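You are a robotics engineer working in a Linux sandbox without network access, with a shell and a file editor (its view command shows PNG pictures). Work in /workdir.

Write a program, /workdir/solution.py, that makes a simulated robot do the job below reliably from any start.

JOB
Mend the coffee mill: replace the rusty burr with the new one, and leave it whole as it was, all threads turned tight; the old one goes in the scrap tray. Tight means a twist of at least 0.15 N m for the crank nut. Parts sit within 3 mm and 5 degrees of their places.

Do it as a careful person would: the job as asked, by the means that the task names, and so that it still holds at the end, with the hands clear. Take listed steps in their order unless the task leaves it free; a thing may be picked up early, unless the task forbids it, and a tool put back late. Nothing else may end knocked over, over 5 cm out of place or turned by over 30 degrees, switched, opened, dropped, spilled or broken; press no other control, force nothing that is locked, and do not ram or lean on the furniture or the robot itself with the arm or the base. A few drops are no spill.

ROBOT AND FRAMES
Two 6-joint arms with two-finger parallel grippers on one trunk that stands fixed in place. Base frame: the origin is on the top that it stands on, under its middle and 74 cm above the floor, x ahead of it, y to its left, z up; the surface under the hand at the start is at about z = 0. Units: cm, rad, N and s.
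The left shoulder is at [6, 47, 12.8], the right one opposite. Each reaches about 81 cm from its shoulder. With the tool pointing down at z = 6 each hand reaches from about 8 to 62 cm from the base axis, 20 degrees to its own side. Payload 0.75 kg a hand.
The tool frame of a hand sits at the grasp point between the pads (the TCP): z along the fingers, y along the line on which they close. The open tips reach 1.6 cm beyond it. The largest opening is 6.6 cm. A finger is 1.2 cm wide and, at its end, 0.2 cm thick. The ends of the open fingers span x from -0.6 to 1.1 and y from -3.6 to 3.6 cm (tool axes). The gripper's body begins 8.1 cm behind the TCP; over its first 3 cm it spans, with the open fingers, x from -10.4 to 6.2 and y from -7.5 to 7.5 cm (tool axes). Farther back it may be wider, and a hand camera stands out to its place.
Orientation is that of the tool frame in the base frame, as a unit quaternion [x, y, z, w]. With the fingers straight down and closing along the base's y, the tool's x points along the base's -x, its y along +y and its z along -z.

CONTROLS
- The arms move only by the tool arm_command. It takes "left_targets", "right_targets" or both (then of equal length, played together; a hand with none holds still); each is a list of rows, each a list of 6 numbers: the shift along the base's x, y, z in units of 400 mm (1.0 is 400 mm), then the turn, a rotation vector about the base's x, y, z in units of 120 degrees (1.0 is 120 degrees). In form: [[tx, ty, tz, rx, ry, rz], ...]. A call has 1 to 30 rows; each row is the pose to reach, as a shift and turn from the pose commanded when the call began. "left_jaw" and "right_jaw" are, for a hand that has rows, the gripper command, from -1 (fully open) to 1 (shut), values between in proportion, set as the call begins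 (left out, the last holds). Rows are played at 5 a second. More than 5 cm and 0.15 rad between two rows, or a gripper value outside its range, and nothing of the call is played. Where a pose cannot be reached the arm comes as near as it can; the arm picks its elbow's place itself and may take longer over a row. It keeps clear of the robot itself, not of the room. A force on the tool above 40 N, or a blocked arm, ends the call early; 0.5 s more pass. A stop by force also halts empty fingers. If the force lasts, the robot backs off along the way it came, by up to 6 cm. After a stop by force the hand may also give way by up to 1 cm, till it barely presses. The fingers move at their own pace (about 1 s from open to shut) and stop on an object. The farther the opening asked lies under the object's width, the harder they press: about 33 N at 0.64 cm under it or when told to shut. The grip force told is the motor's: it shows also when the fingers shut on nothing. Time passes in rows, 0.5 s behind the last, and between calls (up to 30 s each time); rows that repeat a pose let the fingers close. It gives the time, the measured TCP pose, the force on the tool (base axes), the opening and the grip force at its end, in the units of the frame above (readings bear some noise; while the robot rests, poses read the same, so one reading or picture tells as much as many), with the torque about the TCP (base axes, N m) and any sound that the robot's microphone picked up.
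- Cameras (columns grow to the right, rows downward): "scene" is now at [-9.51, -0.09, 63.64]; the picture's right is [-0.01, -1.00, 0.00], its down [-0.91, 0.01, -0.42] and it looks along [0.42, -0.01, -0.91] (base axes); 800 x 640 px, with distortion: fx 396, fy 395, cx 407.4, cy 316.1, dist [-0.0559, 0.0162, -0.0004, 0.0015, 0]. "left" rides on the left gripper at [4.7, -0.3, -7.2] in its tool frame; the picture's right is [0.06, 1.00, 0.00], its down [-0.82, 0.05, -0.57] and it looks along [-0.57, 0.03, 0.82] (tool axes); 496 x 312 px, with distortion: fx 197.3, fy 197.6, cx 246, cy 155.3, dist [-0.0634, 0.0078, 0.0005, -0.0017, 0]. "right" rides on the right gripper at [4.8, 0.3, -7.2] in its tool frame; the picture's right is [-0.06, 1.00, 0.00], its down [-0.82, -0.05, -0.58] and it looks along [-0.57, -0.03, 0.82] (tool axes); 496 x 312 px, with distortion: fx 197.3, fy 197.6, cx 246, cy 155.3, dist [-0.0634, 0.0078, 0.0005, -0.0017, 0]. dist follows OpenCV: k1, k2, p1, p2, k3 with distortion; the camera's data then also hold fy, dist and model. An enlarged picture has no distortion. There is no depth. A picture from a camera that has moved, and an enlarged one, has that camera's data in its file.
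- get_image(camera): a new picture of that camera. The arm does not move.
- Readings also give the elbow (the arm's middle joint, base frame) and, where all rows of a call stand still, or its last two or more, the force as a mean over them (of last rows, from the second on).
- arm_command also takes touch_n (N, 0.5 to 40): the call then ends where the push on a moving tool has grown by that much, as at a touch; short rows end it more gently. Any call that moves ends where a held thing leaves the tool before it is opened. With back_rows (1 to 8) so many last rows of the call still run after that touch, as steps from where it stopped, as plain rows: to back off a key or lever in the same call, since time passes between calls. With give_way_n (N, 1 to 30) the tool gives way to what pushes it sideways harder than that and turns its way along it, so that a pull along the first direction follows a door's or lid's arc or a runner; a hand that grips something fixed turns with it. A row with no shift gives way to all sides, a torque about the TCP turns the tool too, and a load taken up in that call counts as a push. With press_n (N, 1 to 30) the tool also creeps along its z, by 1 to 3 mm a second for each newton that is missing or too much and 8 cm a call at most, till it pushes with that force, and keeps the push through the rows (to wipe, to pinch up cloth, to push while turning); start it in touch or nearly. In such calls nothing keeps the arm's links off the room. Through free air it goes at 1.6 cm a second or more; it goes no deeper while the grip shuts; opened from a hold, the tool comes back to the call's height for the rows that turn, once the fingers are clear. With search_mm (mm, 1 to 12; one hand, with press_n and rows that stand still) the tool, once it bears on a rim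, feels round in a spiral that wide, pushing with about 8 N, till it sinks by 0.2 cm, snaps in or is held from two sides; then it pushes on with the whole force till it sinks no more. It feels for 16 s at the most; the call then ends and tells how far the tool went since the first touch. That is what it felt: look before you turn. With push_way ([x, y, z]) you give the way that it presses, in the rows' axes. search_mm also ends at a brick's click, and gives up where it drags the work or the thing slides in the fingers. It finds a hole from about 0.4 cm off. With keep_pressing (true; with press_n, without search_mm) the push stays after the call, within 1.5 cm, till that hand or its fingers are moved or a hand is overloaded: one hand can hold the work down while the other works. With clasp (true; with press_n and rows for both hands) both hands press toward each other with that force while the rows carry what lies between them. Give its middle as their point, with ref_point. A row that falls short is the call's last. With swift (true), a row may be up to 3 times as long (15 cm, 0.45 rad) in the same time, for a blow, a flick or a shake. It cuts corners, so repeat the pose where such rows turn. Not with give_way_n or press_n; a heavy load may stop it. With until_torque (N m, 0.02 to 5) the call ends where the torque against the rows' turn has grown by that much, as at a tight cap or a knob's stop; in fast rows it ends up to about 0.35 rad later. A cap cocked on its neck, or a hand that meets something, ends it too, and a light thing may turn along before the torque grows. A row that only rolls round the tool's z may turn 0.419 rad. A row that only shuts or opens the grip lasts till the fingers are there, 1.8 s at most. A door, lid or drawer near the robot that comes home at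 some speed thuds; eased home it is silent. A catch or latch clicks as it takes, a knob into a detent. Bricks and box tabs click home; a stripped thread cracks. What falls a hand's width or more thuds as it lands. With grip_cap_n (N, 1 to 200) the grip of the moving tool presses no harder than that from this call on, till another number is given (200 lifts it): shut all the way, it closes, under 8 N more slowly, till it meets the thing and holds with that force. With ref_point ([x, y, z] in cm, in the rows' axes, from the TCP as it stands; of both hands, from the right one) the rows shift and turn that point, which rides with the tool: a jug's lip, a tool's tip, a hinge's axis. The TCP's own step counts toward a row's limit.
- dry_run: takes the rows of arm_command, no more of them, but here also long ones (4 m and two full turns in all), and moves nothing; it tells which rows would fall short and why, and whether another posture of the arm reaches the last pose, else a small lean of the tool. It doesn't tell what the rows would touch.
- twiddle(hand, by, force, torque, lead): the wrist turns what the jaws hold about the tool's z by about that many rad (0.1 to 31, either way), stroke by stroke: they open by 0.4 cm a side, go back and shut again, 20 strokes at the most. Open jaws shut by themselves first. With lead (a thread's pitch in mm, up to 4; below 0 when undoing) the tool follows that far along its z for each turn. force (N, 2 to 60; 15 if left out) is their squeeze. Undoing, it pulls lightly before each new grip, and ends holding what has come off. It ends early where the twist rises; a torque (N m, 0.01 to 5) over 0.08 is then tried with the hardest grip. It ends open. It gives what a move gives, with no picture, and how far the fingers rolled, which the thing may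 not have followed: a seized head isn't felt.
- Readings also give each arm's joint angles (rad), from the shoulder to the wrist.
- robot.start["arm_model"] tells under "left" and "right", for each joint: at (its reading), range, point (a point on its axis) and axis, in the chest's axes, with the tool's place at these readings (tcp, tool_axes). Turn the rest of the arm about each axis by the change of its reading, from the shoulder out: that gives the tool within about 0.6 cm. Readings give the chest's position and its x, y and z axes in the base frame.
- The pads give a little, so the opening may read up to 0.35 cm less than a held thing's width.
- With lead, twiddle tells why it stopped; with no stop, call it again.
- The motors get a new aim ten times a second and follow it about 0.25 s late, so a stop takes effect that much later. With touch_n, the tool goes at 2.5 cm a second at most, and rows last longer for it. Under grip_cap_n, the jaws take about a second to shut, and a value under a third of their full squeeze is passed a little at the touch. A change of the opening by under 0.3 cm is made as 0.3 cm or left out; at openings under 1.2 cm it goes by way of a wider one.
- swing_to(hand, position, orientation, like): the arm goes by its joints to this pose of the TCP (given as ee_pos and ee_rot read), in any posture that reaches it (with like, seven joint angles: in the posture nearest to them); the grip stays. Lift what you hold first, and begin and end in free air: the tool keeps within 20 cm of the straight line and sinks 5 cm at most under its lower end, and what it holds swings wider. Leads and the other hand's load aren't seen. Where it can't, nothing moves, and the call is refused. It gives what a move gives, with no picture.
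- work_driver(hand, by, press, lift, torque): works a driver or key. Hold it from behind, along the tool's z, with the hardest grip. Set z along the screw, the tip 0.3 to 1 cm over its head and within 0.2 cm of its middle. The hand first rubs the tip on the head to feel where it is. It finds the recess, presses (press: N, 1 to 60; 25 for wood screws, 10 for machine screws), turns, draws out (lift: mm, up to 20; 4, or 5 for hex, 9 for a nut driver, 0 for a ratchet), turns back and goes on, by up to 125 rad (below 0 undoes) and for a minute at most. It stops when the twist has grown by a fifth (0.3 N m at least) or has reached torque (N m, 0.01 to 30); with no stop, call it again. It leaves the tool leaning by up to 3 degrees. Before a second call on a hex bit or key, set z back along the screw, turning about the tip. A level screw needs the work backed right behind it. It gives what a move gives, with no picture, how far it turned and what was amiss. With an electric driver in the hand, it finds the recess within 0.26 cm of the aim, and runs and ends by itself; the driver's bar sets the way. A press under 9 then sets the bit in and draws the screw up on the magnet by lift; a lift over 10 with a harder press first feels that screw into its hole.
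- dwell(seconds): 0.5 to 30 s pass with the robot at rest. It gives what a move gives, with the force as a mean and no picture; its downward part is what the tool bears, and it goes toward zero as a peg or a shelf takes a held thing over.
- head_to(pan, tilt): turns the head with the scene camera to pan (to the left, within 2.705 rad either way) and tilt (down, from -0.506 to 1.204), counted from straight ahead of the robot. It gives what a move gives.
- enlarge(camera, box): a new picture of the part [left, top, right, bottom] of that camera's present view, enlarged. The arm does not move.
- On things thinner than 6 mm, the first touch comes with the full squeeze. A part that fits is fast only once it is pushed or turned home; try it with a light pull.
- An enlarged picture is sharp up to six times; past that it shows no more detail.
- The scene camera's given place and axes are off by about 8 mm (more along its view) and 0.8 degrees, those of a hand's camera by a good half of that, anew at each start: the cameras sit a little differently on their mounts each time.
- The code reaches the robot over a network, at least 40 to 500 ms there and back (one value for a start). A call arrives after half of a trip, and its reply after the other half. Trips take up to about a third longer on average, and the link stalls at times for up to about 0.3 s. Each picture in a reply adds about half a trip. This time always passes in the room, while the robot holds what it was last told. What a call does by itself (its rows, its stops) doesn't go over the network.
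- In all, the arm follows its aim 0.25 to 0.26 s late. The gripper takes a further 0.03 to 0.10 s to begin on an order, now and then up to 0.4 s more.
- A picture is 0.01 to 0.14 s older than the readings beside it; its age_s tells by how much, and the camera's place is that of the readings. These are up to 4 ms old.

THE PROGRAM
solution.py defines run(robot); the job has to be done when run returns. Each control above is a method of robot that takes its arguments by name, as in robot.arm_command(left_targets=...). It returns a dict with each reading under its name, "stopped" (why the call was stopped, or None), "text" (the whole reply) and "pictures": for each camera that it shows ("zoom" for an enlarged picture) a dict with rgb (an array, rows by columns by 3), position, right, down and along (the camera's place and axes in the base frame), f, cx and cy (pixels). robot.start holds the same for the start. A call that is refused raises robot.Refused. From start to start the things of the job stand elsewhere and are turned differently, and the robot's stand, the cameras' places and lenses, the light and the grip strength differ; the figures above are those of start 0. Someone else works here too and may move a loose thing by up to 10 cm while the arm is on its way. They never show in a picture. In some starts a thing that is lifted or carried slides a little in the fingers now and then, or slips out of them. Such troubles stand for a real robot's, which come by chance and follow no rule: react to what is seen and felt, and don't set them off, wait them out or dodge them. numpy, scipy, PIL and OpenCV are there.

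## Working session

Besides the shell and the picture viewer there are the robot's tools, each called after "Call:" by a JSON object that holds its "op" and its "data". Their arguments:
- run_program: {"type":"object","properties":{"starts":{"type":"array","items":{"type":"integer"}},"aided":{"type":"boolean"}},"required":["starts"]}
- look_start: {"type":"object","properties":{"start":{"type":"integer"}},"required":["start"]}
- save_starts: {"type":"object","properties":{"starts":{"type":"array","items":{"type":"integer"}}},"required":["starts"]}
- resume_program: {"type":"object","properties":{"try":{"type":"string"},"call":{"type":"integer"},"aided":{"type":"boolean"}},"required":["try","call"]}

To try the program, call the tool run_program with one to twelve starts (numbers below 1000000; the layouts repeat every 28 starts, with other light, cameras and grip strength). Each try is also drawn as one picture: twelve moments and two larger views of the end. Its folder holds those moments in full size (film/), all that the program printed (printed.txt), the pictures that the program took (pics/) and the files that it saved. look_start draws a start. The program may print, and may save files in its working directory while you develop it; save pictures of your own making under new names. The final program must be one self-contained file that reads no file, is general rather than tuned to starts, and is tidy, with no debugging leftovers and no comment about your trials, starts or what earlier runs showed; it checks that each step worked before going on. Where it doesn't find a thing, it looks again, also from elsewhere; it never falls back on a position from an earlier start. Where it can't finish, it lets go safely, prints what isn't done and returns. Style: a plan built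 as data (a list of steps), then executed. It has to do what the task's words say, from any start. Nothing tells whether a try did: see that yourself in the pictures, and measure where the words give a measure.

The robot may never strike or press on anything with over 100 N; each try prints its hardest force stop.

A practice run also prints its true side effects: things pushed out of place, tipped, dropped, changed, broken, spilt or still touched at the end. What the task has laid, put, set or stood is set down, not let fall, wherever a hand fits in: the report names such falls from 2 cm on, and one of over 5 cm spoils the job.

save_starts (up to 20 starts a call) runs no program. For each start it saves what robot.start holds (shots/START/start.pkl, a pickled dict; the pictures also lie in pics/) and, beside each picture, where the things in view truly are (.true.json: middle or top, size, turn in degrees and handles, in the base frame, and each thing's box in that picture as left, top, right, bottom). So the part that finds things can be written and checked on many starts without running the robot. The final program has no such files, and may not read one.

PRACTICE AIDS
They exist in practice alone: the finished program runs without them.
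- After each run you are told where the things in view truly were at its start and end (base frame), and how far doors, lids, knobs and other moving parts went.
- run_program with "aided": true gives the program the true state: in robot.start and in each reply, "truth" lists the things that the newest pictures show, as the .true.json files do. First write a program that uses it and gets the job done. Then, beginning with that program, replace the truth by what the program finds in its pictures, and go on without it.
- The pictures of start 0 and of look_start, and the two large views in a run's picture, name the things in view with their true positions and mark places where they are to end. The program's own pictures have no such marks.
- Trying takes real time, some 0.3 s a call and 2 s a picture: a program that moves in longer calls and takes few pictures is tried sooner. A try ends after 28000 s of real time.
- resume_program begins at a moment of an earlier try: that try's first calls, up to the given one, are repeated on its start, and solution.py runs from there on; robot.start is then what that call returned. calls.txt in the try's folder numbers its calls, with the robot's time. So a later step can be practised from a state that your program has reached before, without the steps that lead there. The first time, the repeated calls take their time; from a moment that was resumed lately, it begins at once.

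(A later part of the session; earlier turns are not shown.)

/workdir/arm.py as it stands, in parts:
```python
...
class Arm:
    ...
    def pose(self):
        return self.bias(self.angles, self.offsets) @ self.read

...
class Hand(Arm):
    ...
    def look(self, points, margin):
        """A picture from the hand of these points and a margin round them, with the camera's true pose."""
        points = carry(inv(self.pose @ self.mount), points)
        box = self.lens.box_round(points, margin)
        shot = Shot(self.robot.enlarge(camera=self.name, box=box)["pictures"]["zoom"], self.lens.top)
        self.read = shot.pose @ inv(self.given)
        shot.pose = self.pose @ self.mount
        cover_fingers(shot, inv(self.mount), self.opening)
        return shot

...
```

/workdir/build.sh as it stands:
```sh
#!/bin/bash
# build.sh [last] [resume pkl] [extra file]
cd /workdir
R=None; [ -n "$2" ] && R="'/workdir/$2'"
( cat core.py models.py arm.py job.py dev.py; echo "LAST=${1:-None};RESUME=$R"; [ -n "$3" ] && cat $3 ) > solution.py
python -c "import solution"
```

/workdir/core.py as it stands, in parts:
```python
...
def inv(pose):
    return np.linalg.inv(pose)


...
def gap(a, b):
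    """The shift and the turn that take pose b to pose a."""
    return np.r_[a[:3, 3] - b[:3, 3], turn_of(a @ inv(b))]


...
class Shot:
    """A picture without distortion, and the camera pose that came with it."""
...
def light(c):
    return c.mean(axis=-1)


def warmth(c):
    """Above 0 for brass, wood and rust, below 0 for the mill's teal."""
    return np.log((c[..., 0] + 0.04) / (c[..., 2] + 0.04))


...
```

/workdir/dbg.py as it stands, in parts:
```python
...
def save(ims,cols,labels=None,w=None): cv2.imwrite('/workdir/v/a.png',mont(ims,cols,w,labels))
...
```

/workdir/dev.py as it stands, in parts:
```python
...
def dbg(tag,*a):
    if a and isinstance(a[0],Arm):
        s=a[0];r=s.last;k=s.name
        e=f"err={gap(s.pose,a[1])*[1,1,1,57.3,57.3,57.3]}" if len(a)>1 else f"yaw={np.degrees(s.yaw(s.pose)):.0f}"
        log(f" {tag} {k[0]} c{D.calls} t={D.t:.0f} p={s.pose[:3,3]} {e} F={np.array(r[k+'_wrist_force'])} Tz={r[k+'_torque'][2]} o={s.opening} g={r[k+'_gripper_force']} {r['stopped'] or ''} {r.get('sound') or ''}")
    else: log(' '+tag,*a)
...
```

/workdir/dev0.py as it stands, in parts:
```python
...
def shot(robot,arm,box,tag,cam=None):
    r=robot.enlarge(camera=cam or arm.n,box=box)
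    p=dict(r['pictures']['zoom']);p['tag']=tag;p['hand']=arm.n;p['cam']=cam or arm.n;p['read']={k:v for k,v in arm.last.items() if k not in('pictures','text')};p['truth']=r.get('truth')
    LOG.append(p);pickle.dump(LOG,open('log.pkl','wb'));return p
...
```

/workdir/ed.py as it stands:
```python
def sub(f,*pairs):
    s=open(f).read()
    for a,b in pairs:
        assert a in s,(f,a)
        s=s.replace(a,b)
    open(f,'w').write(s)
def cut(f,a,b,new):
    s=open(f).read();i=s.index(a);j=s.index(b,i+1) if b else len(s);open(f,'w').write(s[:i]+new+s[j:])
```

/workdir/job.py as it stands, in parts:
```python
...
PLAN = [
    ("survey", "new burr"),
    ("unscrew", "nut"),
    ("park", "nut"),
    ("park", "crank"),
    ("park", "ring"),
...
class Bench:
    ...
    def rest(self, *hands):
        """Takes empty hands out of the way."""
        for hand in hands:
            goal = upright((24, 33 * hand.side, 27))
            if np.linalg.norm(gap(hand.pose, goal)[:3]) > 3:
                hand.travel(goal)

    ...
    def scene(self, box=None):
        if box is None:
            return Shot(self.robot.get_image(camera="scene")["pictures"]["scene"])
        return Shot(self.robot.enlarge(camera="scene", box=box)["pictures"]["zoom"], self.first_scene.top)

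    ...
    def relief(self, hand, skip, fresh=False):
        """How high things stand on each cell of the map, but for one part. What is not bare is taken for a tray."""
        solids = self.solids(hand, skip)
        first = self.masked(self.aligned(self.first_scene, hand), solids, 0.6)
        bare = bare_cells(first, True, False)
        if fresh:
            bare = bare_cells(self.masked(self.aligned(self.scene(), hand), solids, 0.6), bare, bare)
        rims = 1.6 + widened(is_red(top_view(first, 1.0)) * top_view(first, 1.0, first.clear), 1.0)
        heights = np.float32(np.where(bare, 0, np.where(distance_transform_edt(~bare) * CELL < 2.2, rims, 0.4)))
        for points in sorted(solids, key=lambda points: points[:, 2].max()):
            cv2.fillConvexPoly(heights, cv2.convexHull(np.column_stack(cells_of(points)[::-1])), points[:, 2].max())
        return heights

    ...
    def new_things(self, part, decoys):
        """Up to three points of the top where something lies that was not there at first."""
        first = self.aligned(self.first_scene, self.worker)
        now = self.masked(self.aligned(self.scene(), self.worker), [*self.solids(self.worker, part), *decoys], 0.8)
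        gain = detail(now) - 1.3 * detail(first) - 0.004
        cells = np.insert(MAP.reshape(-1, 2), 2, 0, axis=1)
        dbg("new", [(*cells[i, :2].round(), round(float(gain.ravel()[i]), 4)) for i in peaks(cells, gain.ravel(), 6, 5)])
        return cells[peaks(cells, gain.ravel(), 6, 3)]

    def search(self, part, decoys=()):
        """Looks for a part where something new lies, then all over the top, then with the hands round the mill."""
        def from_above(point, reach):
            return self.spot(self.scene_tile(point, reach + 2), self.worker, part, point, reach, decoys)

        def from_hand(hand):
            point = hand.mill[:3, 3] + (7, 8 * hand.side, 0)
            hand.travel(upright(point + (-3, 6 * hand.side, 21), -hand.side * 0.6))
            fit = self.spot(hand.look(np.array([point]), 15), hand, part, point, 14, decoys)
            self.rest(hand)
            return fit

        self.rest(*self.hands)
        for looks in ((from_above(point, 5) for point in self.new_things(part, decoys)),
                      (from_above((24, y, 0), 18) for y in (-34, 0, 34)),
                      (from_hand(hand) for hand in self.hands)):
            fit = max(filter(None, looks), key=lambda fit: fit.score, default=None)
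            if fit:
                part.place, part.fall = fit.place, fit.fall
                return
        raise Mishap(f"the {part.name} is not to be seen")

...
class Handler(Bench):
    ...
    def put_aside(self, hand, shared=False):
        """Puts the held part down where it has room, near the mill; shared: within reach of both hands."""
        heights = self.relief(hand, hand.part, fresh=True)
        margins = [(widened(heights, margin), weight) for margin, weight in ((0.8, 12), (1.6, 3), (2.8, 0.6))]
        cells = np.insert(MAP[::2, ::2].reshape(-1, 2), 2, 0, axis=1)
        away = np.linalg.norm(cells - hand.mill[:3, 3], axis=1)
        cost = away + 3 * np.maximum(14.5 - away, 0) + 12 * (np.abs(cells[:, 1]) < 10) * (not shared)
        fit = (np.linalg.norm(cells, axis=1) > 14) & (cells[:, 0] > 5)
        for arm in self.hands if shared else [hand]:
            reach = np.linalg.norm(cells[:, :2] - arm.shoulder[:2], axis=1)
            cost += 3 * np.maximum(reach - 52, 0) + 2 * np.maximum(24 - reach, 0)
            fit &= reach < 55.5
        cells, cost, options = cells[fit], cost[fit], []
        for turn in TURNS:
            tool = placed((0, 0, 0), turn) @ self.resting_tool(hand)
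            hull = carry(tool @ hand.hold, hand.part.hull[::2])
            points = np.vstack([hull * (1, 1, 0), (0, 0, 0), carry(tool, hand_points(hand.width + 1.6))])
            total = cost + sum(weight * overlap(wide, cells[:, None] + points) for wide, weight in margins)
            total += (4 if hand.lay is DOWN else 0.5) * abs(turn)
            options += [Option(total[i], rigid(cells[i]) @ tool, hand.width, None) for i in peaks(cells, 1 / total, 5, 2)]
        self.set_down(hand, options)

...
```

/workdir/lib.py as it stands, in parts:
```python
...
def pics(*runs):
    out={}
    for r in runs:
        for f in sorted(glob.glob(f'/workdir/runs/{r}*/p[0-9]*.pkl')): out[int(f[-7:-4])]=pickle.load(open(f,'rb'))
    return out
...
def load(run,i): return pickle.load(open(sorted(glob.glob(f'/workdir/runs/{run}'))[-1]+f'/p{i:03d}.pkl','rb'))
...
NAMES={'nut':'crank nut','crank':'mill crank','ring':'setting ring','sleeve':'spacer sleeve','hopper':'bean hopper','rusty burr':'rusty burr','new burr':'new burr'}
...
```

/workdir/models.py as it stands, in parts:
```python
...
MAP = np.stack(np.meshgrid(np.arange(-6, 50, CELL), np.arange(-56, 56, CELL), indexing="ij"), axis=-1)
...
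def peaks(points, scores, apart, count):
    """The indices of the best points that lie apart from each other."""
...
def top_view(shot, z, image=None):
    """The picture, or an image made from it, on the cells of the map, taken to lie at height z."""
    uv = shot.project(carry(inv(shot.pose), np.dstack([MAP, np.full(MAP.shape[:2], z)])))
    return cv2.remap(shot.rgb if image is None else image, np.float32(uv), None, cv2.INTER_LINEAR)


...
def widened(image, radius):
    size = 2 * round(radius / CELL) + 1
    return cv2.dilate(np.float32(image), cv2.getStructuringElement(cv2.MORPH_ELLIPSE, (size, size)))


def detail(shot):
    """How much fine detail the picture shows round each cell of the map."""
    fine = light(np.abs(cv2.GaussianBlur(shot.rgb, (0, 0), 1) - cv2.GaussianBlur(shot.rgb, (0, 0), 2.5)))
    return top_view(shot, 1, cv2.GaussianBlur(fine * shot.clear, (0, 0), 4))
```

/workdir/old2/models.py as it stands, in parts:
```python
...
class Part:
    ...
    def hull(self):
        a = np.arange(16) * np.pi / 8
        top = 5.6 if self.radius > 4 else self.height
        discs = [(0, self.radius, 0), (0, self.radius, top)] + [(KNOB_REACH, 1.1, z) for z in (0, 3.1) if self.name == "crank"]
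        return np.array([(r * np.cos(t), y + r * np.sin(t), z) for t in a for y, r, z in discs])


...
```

View /workdir/v/a.png

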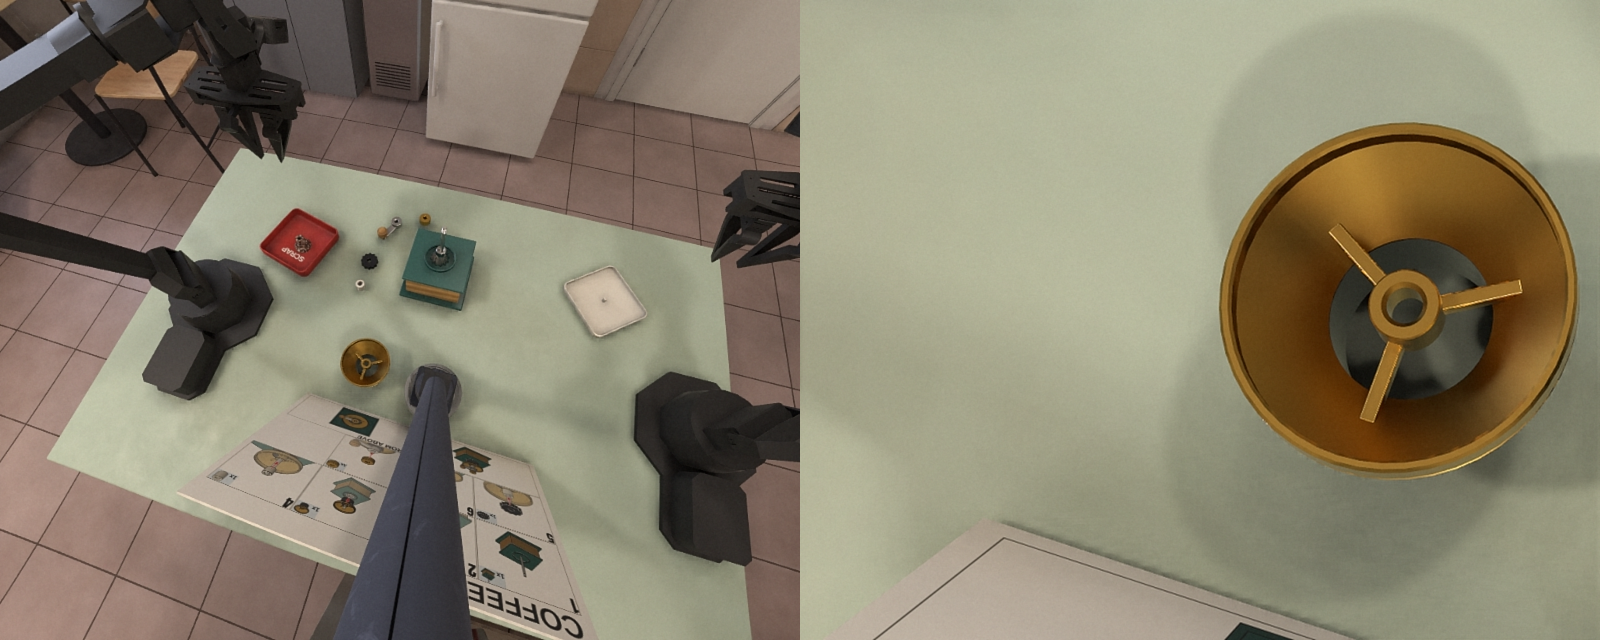

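```bash
cd /workdir && python - <<'E'
from lib import *
p=load('029_start18',76)
for t in p['truth']: print({k:v for k,v in t.items() if k!='box'})
import json
for s in sorted(glob.glob('shots/*/pics/*scene.true.json'),key=lambda s:int(s.split('/')[1]))[:40]:
    T=json.load(open(s));T=T if isinstance(T,list) else T.get('things',T)
    print(s.split('/')[1],[(t['name'][:12],t.get('centre'),t.get('yaw')) for t in T if t['name'] not in NAMES.values() and 'mill' not in t['name']])
E
```

```text
{'name': 'coffee mill', 'centre': [24.5, 5.0, 8.6], 'size': [13.2, 13.2, 17.1], 'yaw': 90.0, 'tilt': 0, 'foot_top_z': [0.0, 17.1]}
{'name': 'new burr', 'centre': [24.5, 5.1, 8.8], 'size': [3.8, 3.8, 3.0], 'yaw': 93.0, 'tilt': 0, 'foot_top_z': [7.3, 10.3]}
{'name': 'bean hopper', 'centre': [1.6, 12.8, 2.8], 'size': [8.8, 8.8, 5.6], 'yaw': 88.0, 'tilt': 0, 'foot_top_z': [0.0, 5.6]}
{'name': 'spacer sleeve', 'centre': [17.8, 19.9, 0.9], 'size': [1.8, 1.8, 1.8], 'yaw': 90.0, 'tilt': 0, 'foot_top_z': [0.0, 1.8]}
{'name': 'setting ring', 'centre': [24.1, 20.0, 0.5], 'size': [3.8, 3.8, 1.0], 'yaw': 88.0, 'tilt': 0, 'foot_top_z': [0.0, 1.0]}
{'name': 'mill crank', 'centre': [33.2, 18.2, 1.5], 'size': [6.9, 2.4, 3.1], 'yaw': 155.0, 'tilt': 3, 'foot_top_z': [-0.2, 3.2]}
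{'name': 'crank nut', 'centre': [37.6, 11.2, 0.9], 'size': [2.6, 2.6, 1.7], 'yaw': -169.0, 'tilt': 0, 'foot_top_z': [0.0, 1.7]}
{'name': 'rusty burr', 'centre': [24.0, 35.7, 1.9], 'size': [3.8, 3.8, 3.0], 'yaw': 87.0, 'tilt': 0, 'foot_top_z': [0.4, 3.4]}
{'name': 'scrap tray', 'top': [24.3, 36.3, 0.4], 'size': [12.0, 12.0], 'yaw': 73.0}
{'name': 'scrap tray', 'centre': [24.3, 36.3, 1.3], 'size': [13.0, 13.0, 2.6], 'yaw': 73.0, 'tilt': 0, 'foot_top_z': [0.0, 2.6]}
{'name': 'spares tray', 'centre': [28.1, -29.5, 0.8], 'size': [13.0, 13.0, 1.6], 'yaw': 128.0, 'tilt': 0, 'foot_top_z': [0.0, 1.6]}
0 [('scrap tray', None, 75.0), ('scrap tray', [25.3, 27.7, 1.3], 75.0), ('spares tray', [25.5, -38.5, 0.8], 99.0)]
1 [('scrap tray', None, 94.0), ('scrap tray', [30.0, 26.9, 1.3], 94.0), ('spares tray', [20.7, -34.4, 0.8], 109.0)]
2 [('scrap tray', None, 126.0), ('scrap tray', [23.8, 38.8, 1.3], 126.0), ('spares tray', [33.5, -22.4, 0.8], 87.0)]
3 [('scrap tray', None, 84.0), ('scrap tray', [23.4, 38.1, 1.3], 84.0), ('spares tray', [20.8, -26.8, 0.8], 74.0)]
4 [('scrap tray', None, 81.0), ('scrap tray', [29.6, 33.6, 1.3], 81.0), ('spares tray', [19.8, -30.1, 0.8], 83.0)]
5 [('scrap tray', None, 104.0), ('scrap tray', [24.3, 35.3, 1.3], 104.0), ('spares tray', [24.0, -28.7, 0.8], 89.0)]
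6 [('scrap tray', None, 86.0), ('scrap tray', [15.3, 25.5, 1.3], 86.0), ('spares tray', [26.9, -37.0, 0.8], 116.0)]
7 [('scrap tray', None, 118.0), ('scrap tray', [18.9, 33.6, 1.3], 118.0), ('spares tray', [30.2, -28.0, 0.8], 88.0)]
8 [('scrap tray', None, 81.0), ('scrap tray', [33.1, 29.5, 1.3], 81.0), ('spares tray', [21.3, -30.2, 0.8], 84.0)]
9 [('scrap tray', None, 81.0), ('scrap tray', [25.8, 35.6, 1.3], 81.0), ('spares tray', [19.9, -24.8, 0.8], 81.0)]
10 [('scrap tray', None, 78.0), ('scrap tray', [19.5, 29.4, 1.3], 78.0), ('spares tray', [17.6, -29.3, 0.8], 106.0)]
11 [('scrap tray', None, 91.0), ('scrap tray', [33.2, 30.6, 1.3], 91.0), ('spares tray', [22.9, -32.2, 0.8], 64.0)]
12 [('scrap tray', None, 124.0), ('scrap tray', [25.0, 39.4, 1.3], 124.0), ('spares tray', [14.6, -29.4, 0.8], 92.0)]
13 [('scrap tray', None, 66.0), ('scrap tray', [25.0, 39.5, 1.3], 66.0), ('spares tray', [14.0, -26.3, 0.8], 91.0)]
14 [('scrap tray', None, 86.0), ('scrap tray', [25.0, 31.3, 1.3], 86.0), ('spares tray', [18.8, -29.1, 0.8], 115.0)]
15 [('scrap tray', None, 66.0), ('scrap tray', [24.2, 33.9, 1.3], 66.0), ('spares tray', [18.0, -32.0, 0.8], 64.0)]
16 [('scrap tray', None, 91.0), ('scrap tray', [28.0, 34.4, 1.3], 91.0), ('spares tray', [20.5, -29.0, 0.8], 120.0)]
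17 [('scrap tray', None, 115.0), ('scrap tray', [26.6, 29.1, 1.3], 115.0), ('spares tray', [25.0, -33.8, 0.8], 82.0)]
18 [('scrap tray', None, 73.0), ('scrap tray', [24.3, 36.3, 1.3], 73.0), ('spares tray', [28.1, -29.5, 0.8], 128.0)]
19 [('scrap tray', None, 112.0), ('scrap tray', [26.4, 34.5, 1.3], 112.0), ('spares tray', [15.2, -24.9, 0.8], 94.0)]
20 [('scrap tray', None, 92.0), ('scrap tray', [25.2, 30.9, 1.3], 92.0), ('spares tray', [21.3, -31.1, 0.8], 105.0)]
21 [('scrap tray', None, 124.0), ('scrap tray', [28.0, 34.1, 1.3], 124.0), ('spares tray', [23.7, -22.9, 0.8], 99.0)]
22 [('scrap tray', None, 98.0), ('scrap tray', [21.7, 31.8, 1.3], 98.0), ('spares tray', [16.3, -24.2, 0.8], 94.0)]
23 [('scrap tray', None, 66.0), ('scrap tray', [15.4, 29.7, 1.3], 66.0), ('spares tray', [28.0, -39.1, 0.8], 120.0)]
24 [('scrap tray', None, 104.0), ('spares tray', [27.3, -34.6, 0.8], 91.0), ('scrap tray', [16.6, 23.4, 1.3], 104.0)]
25 [('scrap tray', None, 69.0), ('scrap tray', [17.9, 27.6, 1.3], 69.0), ('spares tray', [22.5, -32.2, 0.8], 88.0)]
26 [('scrap tray', None, 63.0), ('scrap tray', [31.6, 33.6, 1.3], 63.0), ('spares tray', [22.4, -30.2, 0.8], 82.0)]
27 [('scrap tray', None, 94.0), ('scrap tray', [20.4, 31.5, 1.3], 94.0), ('spares tray', [26.7, -30.7, 0.8], 94.0)]
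```

```bash
cd /workdir && python - <<'E'
from lib import *
p=load('029_start18',76);s=Shot(p)
import cv2
K=np.array([[p['f'],0,p['cx']],[0,p['fy'],p['cy']],[0,0,1]])
def bp(u,v,z=0):
    n=cv2.undistortPoints(np.array([[[u,v]]],float),K,np.array(p['dist']))[0,0]
    d=s.pose[:3,:3]@np.r_[n,1];return s.pose[:3,3]+d*(z-s.pose[2,3])/d[2]
for uv in [(310,397),(533,460),(435,390),(240,150),(722,243),(50,460),(200,300),(700,430),(270,300),(640,420)]: print(uv,bp(*uv))
for z in (20,25,30,35): print(z,bp(180,493,z))
ims=[]
for k in (0,3,8,12,18,24):
    st=pickle.load(open(f'shots/{k}/start.pkl','rb'));print(st['head pan, tilt']);ims.append(cv2.resize(st['pictures']['scene']['rgb'][...,::-1],(500,400)))
save(ims,3)
E
```

```text
(310, 397) [-6.15 21.53  0.  ]
(533, 460) [ -6.13 -20.11   0.  ]
(435, 390) [ 1.34 -0.59  0.  ]
(240, 150) [48.04 63.    0.  ]
(722, 243) [ 51.17 -56.98   0.  ]
(50, 460) [-29.88  63.33   0.  ]
(200, 300) [ 6.31 51.62  0.  ]
(700, 430) [  6.69 -49.59   0.  ]
(270, 300) [10.28 36.99  0.  ]
(640, 420) [  5.69 -38.53   0.  ]
20 [-22.26  26.17  20.  ]
25 [-20.86  23.33  25.  ]
30 [-19.46  20.5   30.  ]
35 [-18.06  17.66  35.  ]
[-0.014, 1.138]
[0.227, 1.098]
[-0.007, 1.145]
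[0.255, 0.988]
[0.267, 1.189]
[-0.009, 1.101]
```

View /workdir/v/a.png

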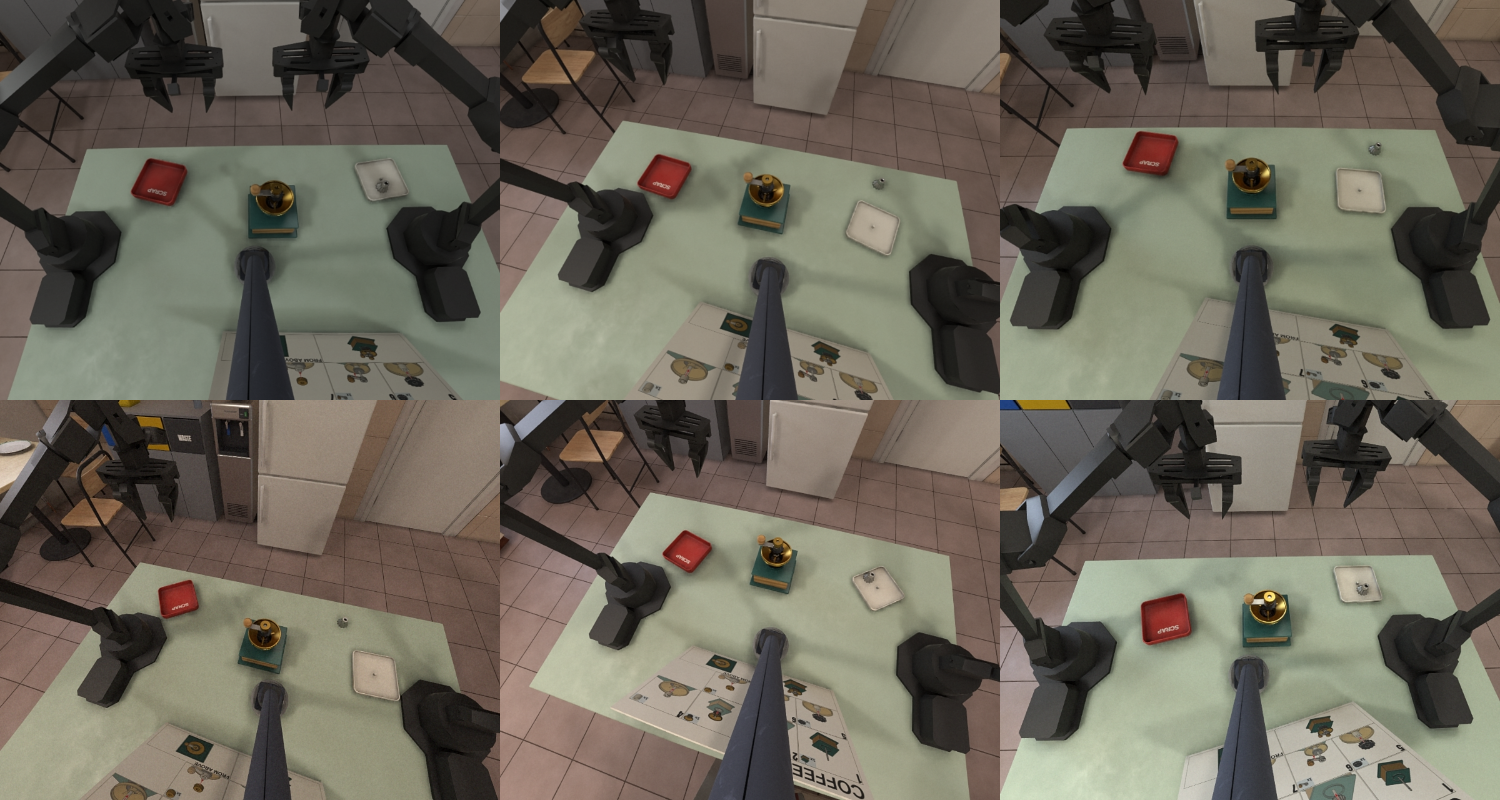

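```bash
cd /workdir && python - <<'E'
from ed import *
sub('arm.py',("""        self.read = shot.pose @ inv(self.given)
""",""))
sub('job.py',
("""            if np.linalg.norm(gap(hand.pose, goal)[:3]) > 3:""","""            if np.linalg.norm(gap(hand.pose, goal) * (1, 1, 1, 10, 10, 10)) > 2.5:"""),
("""        for points in sorted(solids, key=lambda points: points[:, 2].max()):
""","""        heights[0] = 40
        for points in sorted(solids, key=lambda points: points[:, 2].max()):
"""),
("""        gain = detail(now) - 1.3 * detail(first) - 0.004
        cells = np.insert(MAP.reshape(-1, 2), 2, 0, axis=1)
        dbg("new", [(*cells[i, :2].round(), round(float(gain.ravel()[i]), 4)) for i in peaks(cells, gain.ravel(), 6, 5)])
""","""        colours = top_view(first, 1)
        arms = cv2.erode(np.uint8((light(colours) < 0.35) & (np.abs(warmth(colours)) < 0.2)), np.ones((4, 4)))
        gain = (detail(now) - 1.3 * detail(first) - 0.004) * (1 - widened(arms, 4))
        cells = np.insert(MAP.reshape(-1, 2), 2, 0, axis=1)
        dbg("new", [(*cells[i, :2].round().tolist(), round(float(gain.ravel()[i]), 4)) for i in peaks(cells, gain.ravel(), 6, 5)])
"""),
("""        for looks in ((from_above(point, 5) for point in self.new_things(part, decoys)),
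                      (from_above((24, y, 0), 18) for y in (-34, 0, 34)),
                      (from_hand(hand) for hand in self.hands)):
            fit = max(filter(None, looks), key=lambda fit: fit.score, default=None)
            if fit:
                part.place, part.fall = fit.place, fit.fall
                return
""","""        for looks in ((from_above(point, 4 + 1.2 * part.hull[:, 0].max()) for point in self.new_things(part, decoys)),
                      (from_above((x, y, 0), 13.5) for x in (33, 9) for y in (-36, -12, 12, 36)),
                      (from_hand(hand) for hand in self.hands)):
            best = None
            for fit in filter(None, looks):
                best = fit if best is None or fit.score > best.score else best
                if best.score > 0.8:
                    break
            if best:
                part.place, part.fall = best.place, best.fall
                return
"""),
("""        fit = (np.linalg.norm(cells, axis=1) > 14) & (cells[:, 0] > 5)
""","""        cost += 1.5 * np.maximum(22 - np.linalg.norm(cells, axis=1), 0) + np.maximum(9 - cells[:, 0], 0)
        fit = (np.linalg.norm(cells, axis=1) > 14) & (cells[:, 0] > 5)
"""))
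E
cat > t31.py <<'E'
from lib import *
for run,a,b in (('029_start18',2,76),('029_start4',2,None),('029_start9',2,None)):
    P=pics(run);sc=[i for i,p in P.items() if p['tag'].endswith(' s') and 'dist' in p];print(run,sc)
    first=Shot(P[sc[1]]);ims=[]
    for i in sc[2::4]:
        now=Shot(P[i]);colours=top_view(first,1)
        arms = cv2.erode(np.uint8((light(colours) < 0.35) & (np.abs(warmth(colours)) < 0.2)), np.ones((4, 4)))
        gain = (detail(now) - 1.3 * detail(first) - 0.004) * (1 - widened(arms, 4))
        im=np.uint8(np.clip(top_view(now,1)*150,0,255))[...,::-1].copy();im[...,0]=np.where(widened(arms,4)>0,255,im[...,0]);im[...,2]=np.where(gain>0,255,im[...,2]);ims.append(cv2.resize(im[::-1,::-1],None,fx=1.4,fy=1.4))
    globals().setdefault('A',[]).extend(ims[:4])
save(A,4)
E
python t31.py
```

```text
029_start18 [1, 2, 9, 29, 34, 39, 44, 49, 52, 57, 63, 76, 85, 86, 95, 96, 105, 106, 115, 116, 125, 126, 135, 136, 145]
029_start4 [1, 2, 9, 31, 36, 40, 43, 48, 53, 56, 61, 65, 122]
029_start9 [1, 2, 8, 29, 34, 39, 44, 49, 52, 57, 61, 99, 102, 129]
```

View /workdir/v/a.png

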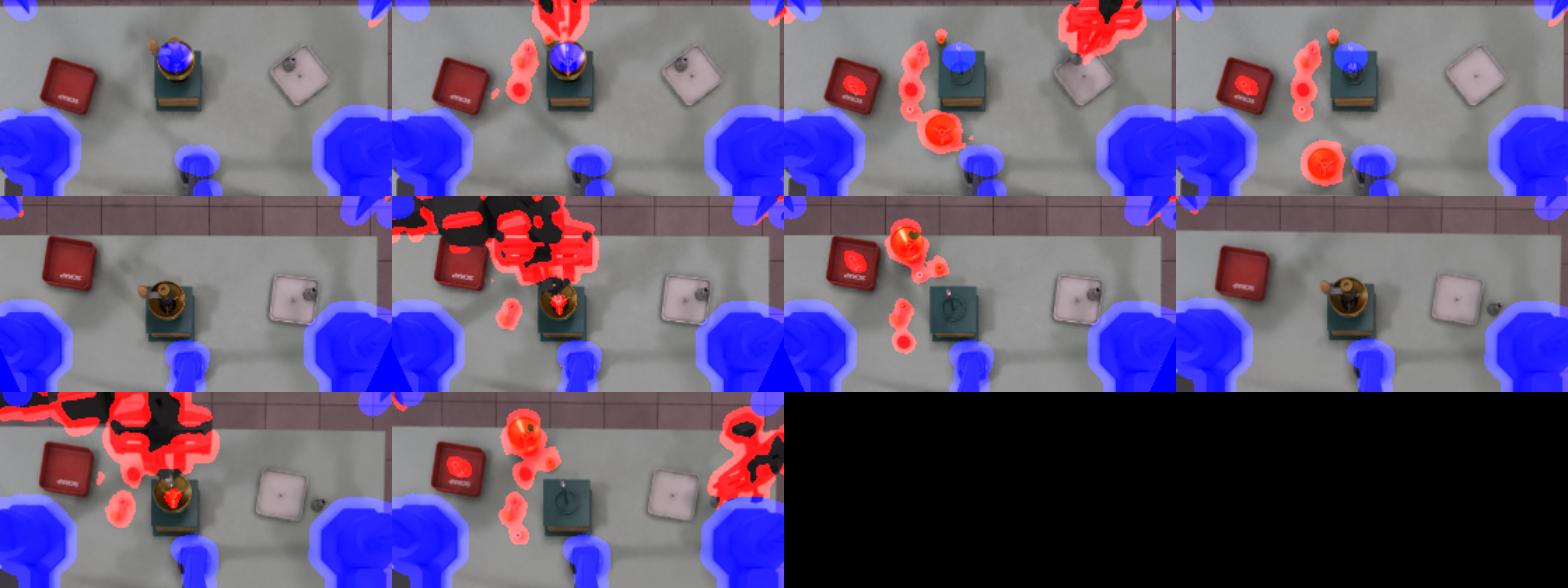

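```bash
cd /workdir && cat > final.py <<'E'
import re
s=''.join(open(f).read() for f in ('head.py','core.py','models.py','arm.py','job.py'))
s=re.sub(r'(?m)^ *dbg\(.*\n','',s)
assert 'dbg' not in s
open('solution.py','w').write(s)
E
cat > head.py <<'E'
"""Mends the coffee mill: takes it apart, swaps the rusty burr for the new one and builds it up again.

Things are found by fitting their outlines to edges in the pictures. Each sight of the mill also
corrects the arm's joint offsets, so that a part can be lowered over the spindle by eye.
PLAN lists the steps; each checks its own result and is begun again after a mishap.
"""
E
./build.sh 16 && nproc
```

```text
2
```

Call:
{"op": "run_program", "data": {"starts": [18,29,30,31,33,35,38,40], "aided": true}}

```text
start 18: the program ran to its end; ended at 954 s after 478 calls; force stops 0; side effects: none; picture: runs/030_start18/film.png
truly, at the start (base frame, cm): coffee mill middle [24.5, 5.0, 8.6], turned 90.0 degrees; new burr middle [31.0, -26.4, 1.9], turned 32.0 degrees; bean hopper middle [24.5, 5.0, 10.1], turned 90.0 degrees; setting ring middle [24.5, 5.0, 14.0], turned 90.0 degrees; mill crank middle [24.5, 7.2, 16.0], turned 90.0 degrees; crank nut middle [24.5, 5.0, 16.7], turned 90.0 degrees; rusty burr middle [24.5, 5.0, 8.8], turned 90.0 degrees; scrap tray top [24.3, 36.3, 0.4], turned 73.0 degrees; scrap tray middle [24.3, 36.3, 1.3], turned 73.0 degrees; spares tray middle [28.1, -29.5, 0.8], turned 128.0 degrees
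truly, at the end (base frame, cm): coffee mill middle [24.5, 5.0, 8.6], turned 90.0 degrees; new burr middle [24.5, 4.9, 8.8], turned 31.0 degrees; bean hopper middle [24.5, 5.0, 10.1], turned 89.0 degrees; setting ring middle [24.5, 5.0, 14.0], turned 88.0 degrees; mill crank middle [24.5, 7.2, 16.0], turned 88.0 degrees; crank nut middle [24.5, 5.0, 16.7], turned -49.0 degrees; rusty burr middle [24.2, 35.7, 1.9], turned 90.0 degrees; scrap tray top [24.3, 36.3, 0.4], turned 73.0 degrees; scrap tray middle [24.3, 36.3, 1.3], turned 73.0 degrees; spares tray middle [28.1, -29.5, 0.8], turned 128.0 degrees

start 29: the program ran to its end; ended at 690 s after 798 calls; force stops 0; side effects: none; picture: runs/030_start29/film.png
truly, at the start (base frame, cm): coffee mill middle [14.5, -5.0, 8.6], turned 90.0 degrees; new burr middle [20.1, -49.4, 1.5], turned -177.0 degrees; bean hopper middle [14.5, -5.0, 10.1], turned 90.0 degrees; setting ring middle [14.5, -5.0, 14.0], turned 90.0 degrees; mill crank middle [14.5, -2.8, 16.0], turned 90.0 degrees; crank nut middle [14.5, -5.0, 16.7], turned 90.0 degrees; rusty burr middle [14.5, -5.0, 8.8], turned 90.0 degrees; scrap tray top [30.0, 26.9, 0.4], turned 94.0 degrees; scrap tray middle [30.0, 26.9, 1.3], turned 94.0 degrees; spares tray middle [20.7, -34.4, 0.8], turned 109.0 degrees
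truly, at the end (base frame, cm): coffee mill middle [14.5, -5.0, 8.6], turned 90.0 degrees; new burr middle [20.1, -49.4, 1.5], turned -177.0 degrees; bean hopper middle [33.5, -16.9, 2.8], turned 89.0 degrees; spacer sleeve middle [26.3, -17.6, 0.9], turned 90.0 degrees; setting ring middle [20.0, -20.0, 0.5], turned 92.0 degrees; mill crank middle [11.9, -19.5, 1.5], turned 22.0 degrees; crank nut middle [27.7, -11.3, 0.9], turned 48.0 degrees; rusty burr middle [27.0, 24.2, 1.9], turned 96.0 degrees; scrap tray top [29.9, 26.9, 0.4], turned 94.0 degrees; spares tray middle [20.7, -34.4, 0.8], turned 109.0 degrees; scrap tray middle [29.9, 26.9, 1.3], turned 94.0 degrees
mishap: the new burr is not to be seen
mishap: the new burr is not to be seen
mishap: stopped in row 8 (right hand): the held thing left the tool; the commanded pose is now the measured one
mishap: the rusty burr is out of reach
mishap: the rusty burr is out of reach
mishap: the rusty burr is out of reach
mishap: the rusty burr is out of reach
mishap: the rusty burr is out of reach
mishap: the rusty burr is out of reach
mishap: the rusty burr is out of reach

start 30: the program ran to its end; ended at 925 s after 457 calls; force stops 0; side effects: none; picture: runs/030_start30/film.png
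truly, at the start (base frame, cm): coffee mill middle [19.5, 5.0, 8.6], turned 90.0 degrees; new burr middle [37.1, -25.0, 1.9], turned 11.0 degrees; bean hopper middle [19.5, 5.0, 10.1], turned 90.0 degrees; setting ring middle [19.5, 5.0, 14.0], turned 90.0 degrees; mill crank middle [19.5, 7.2, 16.0], turned 90.0 degrees; crank nut middle [19.5, 5.0, 16.7], turned 90.0 degrees; rusty burr middle [19.5, 5.0, 8.8], turned 90.0 degrees; scrap tray top [23.8, 38.8, 0.4], turned 126.0 degrees; scrap tray middle [23.8, 38.8, 1.3], turned 126.0 degrees; spares tray middle [33.5, -22.4, 0.8], turned 87.0 degrees
truly, at the end (base frame, cm): coffee mill middle [19.5, 5.0, 8.6], turned 90.0 degrees; new burr middle [19.5, 5.0, 8.8], turned 5.0 degrees; bean hopper middle [19.5, 5.1, 10.1], turned 90.0 degrees; setting ring middle [19.5, 5.0, 14.0], turned 89.0 degrees; mill crank middle [19.7, 7.2, 16.0], turned 84.0 degrees; crank nut middle [19.5, 5.0, 16.7], turned -86.0 degrees; rusty burr middle [23.4, 38.7, 1.9], turned 90.0 degrees; scrap tray top [23.8, 38.8, 0.4], turned 126.0 degrees; scrap tray middle [23.8, 38.8, 1.3], turned 126.0 degrees; spares tray middle [33.5, -22.4, 0.8], turned 87.0 degrees

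start 31: the program ran to its end; ended at 817 s after 483 calls; force stops 0; side effects: none; picture: runs/030_start31/film.png
truly, at the start (base frame, cm): coffee mill middle [19.5, 5.0, 8.6], turned 90.0 degrees; new burr middle [36.1, -28.7, 1.5], turned 145.0 degrees; bean hopper middle [19.5, 5.0, 10.1], turned 90.0 degrees; setting ring middle [19.5, 5.0, 14.0], turned 90.0 degrees; mill crank middle [19.5, 7.2, 16.0], turned 90.0 degrees; crank nut middle [19.5, 5.0, 16.7], turned 90.0 degrees; rusty burr middle [19.5, 5.0, 8.8], turned 90.0 degrees; scrap tray top [23.4, 38.1, 0.4], turned 84.0 degrees; scrap tray middle [23.4, 38.1, 1.3], turned 84.0 degrees; spares tray middle [20.8, -26.8, 0.8], turned 74.0 degrees
truly, at the end (base frame, cm): coffee mill middle [19.5, 5.0, 8.6], turned 90.0 degrees; new burr middle [19.5, 5.0, 8.8], turned 157.0 degrees; bean hopper middle [19.5, 5.1, 10.1], turned 90.0 degrees; setting ring middle [19.4, 5.0, 14.0], turned 88.0 degrees; mill crank middle [19.5, 7.2, 16.0], turned 89.0 degrees; crank nut middle [19.5, 5.0, 16.7], turned -179.0 degrees; rusty burr middle [23.1, 37.9, 1.9], turned 89.0 degrees; scrap tray top [23.4, 38.1, 0.4], turned 84.0 degrees; scrap tray middle [23.4, 38.1, 1.3], turned 84.0 degrees; spares tray middle [20.8, -26.8, 0.8], turned 74.0 degrees

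start 33: the program ran to its end; ended at 827 s after 486 calls; force stops 0; side effects: none; picture: runs/030_start33/film.png
truly, at the start (base frame, cm): coffee mill middle [19.5, 0.0, 8.6], turned 90.0 degrees; new burr middle [35.2, -36.5, 1.5], turned 168.0 degrees; bean hopper middle [19.5, 0.0, 10.1], turned 90.0 degrees; setting ring middle [19.5, 0.0, 14.0], turned 90.0 degrees; mill crank middle [19.5, 2.2, 16.0], turned 90.0 degrees; crank nut middle [19.5, 0.0, 16.7], turned 90.0 degrees; rusty burr middle [19.5, 0.0, 8.8], turned 90.0 degrees; scrap tray top [24.4, 35.3, 0.4], turned 104.0 degrees; scrap tray middle [24.4, 35.3, 1.3], turned 104.0 degrees; spares tray middle [23.9, -28.8, 0.8], turned 89.0 degrees
truly, at the end (base frame, cm): coffee mill middle [19.5, 0.0, 8.6], turned 90.0 degrees; new burr middle [19.5, 0.1, 8.8], turned -170.0 degrees; bean hopper middle [19.5, 0.0, 10.1], turned 91.0 degrees; setting ring middle [19.5, -0.1, 14.0], turned 89.0 degrees; mill crank middle [19.5, 2.2, 16.0], turned 88.0 degrees; crank nut middle [19.5, 0.0, 16.7], turned 19.0 degrees; rusty burr middle [23.8, 34.9, 1.9], turned 90.0 degrees; scrap tray top [24.4, 35.3, 0.4], turned 104.0 degrees; scrap tray middle [24.4, 35.3, 1.3], turned 104.0 degrees; spares tray middle [23.9, -28.8, 0.8], turned 89.0 degrees
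mishap: the new burr does not go over the spindle
mishap: the fingers missed the new burr

start 35: the program ran to its end; ended at 747 s after 451 calls; force stops 0; side effects: none; picture: runs/030_start35/film.png
truly, at the start (base frame, cm): coffee mill middle [19.5, 5.0, 8.6], turned 90.0 degrees; new burr middle [27.2, -31.0, 1.9], turned -1.0 degrees; bean hopper middle [19.5, 5.0, 10.1], turned 90.0 degrees; setting ring middle [19.5, 5.0, 14.0], turned 90.0 degrees; mill crank middle [19.5, 7.2, 16.0], turned 90.0 degrees; crank nut middle [19.5, 5.0, 16.7], turned 90.0 degrees; rusty burr middle [19.5, 5.0, 8.8], turned 90.0 degrees; scrap tray top [18.9, 33.6, 0.4], turned 118.0 degrees; scrap tray middle [18.9, 33.6, 1.3], turned 118.0 degrees; spares tray middle [30.2, -28.0, 0.8], turned 88.0 degrees
truly, at the end (base frame, cm): coffee mill middle [19.5, 5.0, 8.6], turned 90.0 degrees; new burr middle [19.5, 4.9, 8.8], turned 2.0 degrees; bean hopper middle [19.5, 5.0, 10.1], turned 90.0 degrees; setting ring middle [19.5, 4.9, 14.0], turned 89.0 degrees; mill crank middle [19.6, 7.2, 16.0], turned 87.0 degrees; crank nut middle [19.5, 5.0, 16.7], turned -177.0 degrees; rusty burr middle [19.2, 33.4, 1.9], turned 90.0 degrees; scrap tray top [18.9, 33.6, 0.4], turned 118.0 degrees; scrap tray middle [18.9, 33.6, 1.3], turned 118.0 degrees; spares tray middle [30.2, -27.9, 0.8], turned 88.0 degrees

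start 38: the program ran to its end; ended at 825 s after 447 calls; force stops 0; side effects: none; picture: runs/030_start38/film.png
truly, at the start (base frame, cm): coffee mill middle [14.5, 0.0, 8.6], turned 90.0 degrees; new burr middle [21.8, -28.6, 1.9], turned -88.0 degrees; bean hopper middle [14.5, 0.0, 10.1], turned 90.0 degrees; setting ring middle [14.5, 0.0, 14.0], turned 90.0 degrees; mill crank middle [14.5, 2.2, 16.0], turned 90.0 degrees; crank nut middle [14.5, 0.0, 16.7], turned 90.0 degrees; rusty burr middle [14.5, 0.0, 8.8], turned 90.0 degrees; scrap tray top [19.5, 29.4, 0.4], turned 78.0 degrees; scrap tray middle [19.5, 29.4, 1.3], turned 78.0 degrees; spares tray middle [17.6, -29.3, 0.8], turned 106.0 degrees
truly, at the end (base frame, cm): coffee mill middle [14.5, 0.0, 8.6], turned 90.0 degrees; new burr middle [14.5, 0.1, 8.8], turned -85.0 degrees; bean hopper middle [14.5, 0.0, 10.1], turned 90.0 degrees; setting ring middle [14.5, 0.1, 14.0], turned 90.0 degrees; mill crank middle [14.6, 2.2, 16.0], turned 87.0 degrees; crank nut middle [14.5, 0.0, 16.7], turned -18.0 degrees; rusty burr middle [19.7, 29.5, 1.9], turned 90.0 degrees; scrap tray top [19.5, 29.4, 0.4], turned 78.0 degrees; scrap tray middle [19.5, 29.4, 1.3], turned 78.0 degrees; spares tray middle [17.6, -29.3, 0.8], turned 107.0 degrees

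start 40: the program ran to its end; ended at 733 s after 455 calls; force stops 0; side effects: none; picture: runs/030_start40/film.png
truly, at the start (base frame, cm): coffee mill middle [14.5, 5.0, 8.6], turned 90.0 degrees; new burr middle [30.2, -19.6, 1.5], turned 62.0 degrees; bean hopper middle [14.5, 5.0, 10.1], turned 90.0 degrees; setting ring middle [14.5, 5.0, 14.0], turned 90.0 degrees; mill crank middle [14.5, 7.2, 16.0], turned 90.0 degrees; crank nut middle [14.5, 5.0, 16.7], turned 90.0 degrees; rusty burr middle [14.5, 5.0, 8.8], turned 90.0 degrees; scrap tray top [25.0, 39.4, 0.4], turned 124.0 degrees; scrap tray middle [25.0, 39.4, 1.3], turned 124.0 degrees; spares tray middle [14.6, -29.4, 0.8], turned 92.0 degrees
truly, at the end (base frame, cm): coffee mill middle [14.5, 5.0, 8.6], turned 90.0 degrees; new burr middle [14.5, 5.0, 8.8], turned 66.0 degrees; bean hopper middle [14.5, 5.1, 10.1], turned 89.0 degrees; setting ring middle [14.4, 5.0, 14.0], turned 89.0 degrees; mill crank middle [14.6, 7.2, 16.0], turned 87.0 degrees; crank nut middle [14.5, 5.0, 16.7], turned -177.0 degrees; rusty burr middle [23.7, 39.4, 1.9], turned 89.0 degrees; scrap tray top [25.0, 39.4, 0.4], turned 124.0 degrees; scrap tray middle [25.0, 39.4, 1.3], turned 124.0 degrees; spares tray middle [14.6, -29.4, 0.8], turned 92.0 degrees
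```

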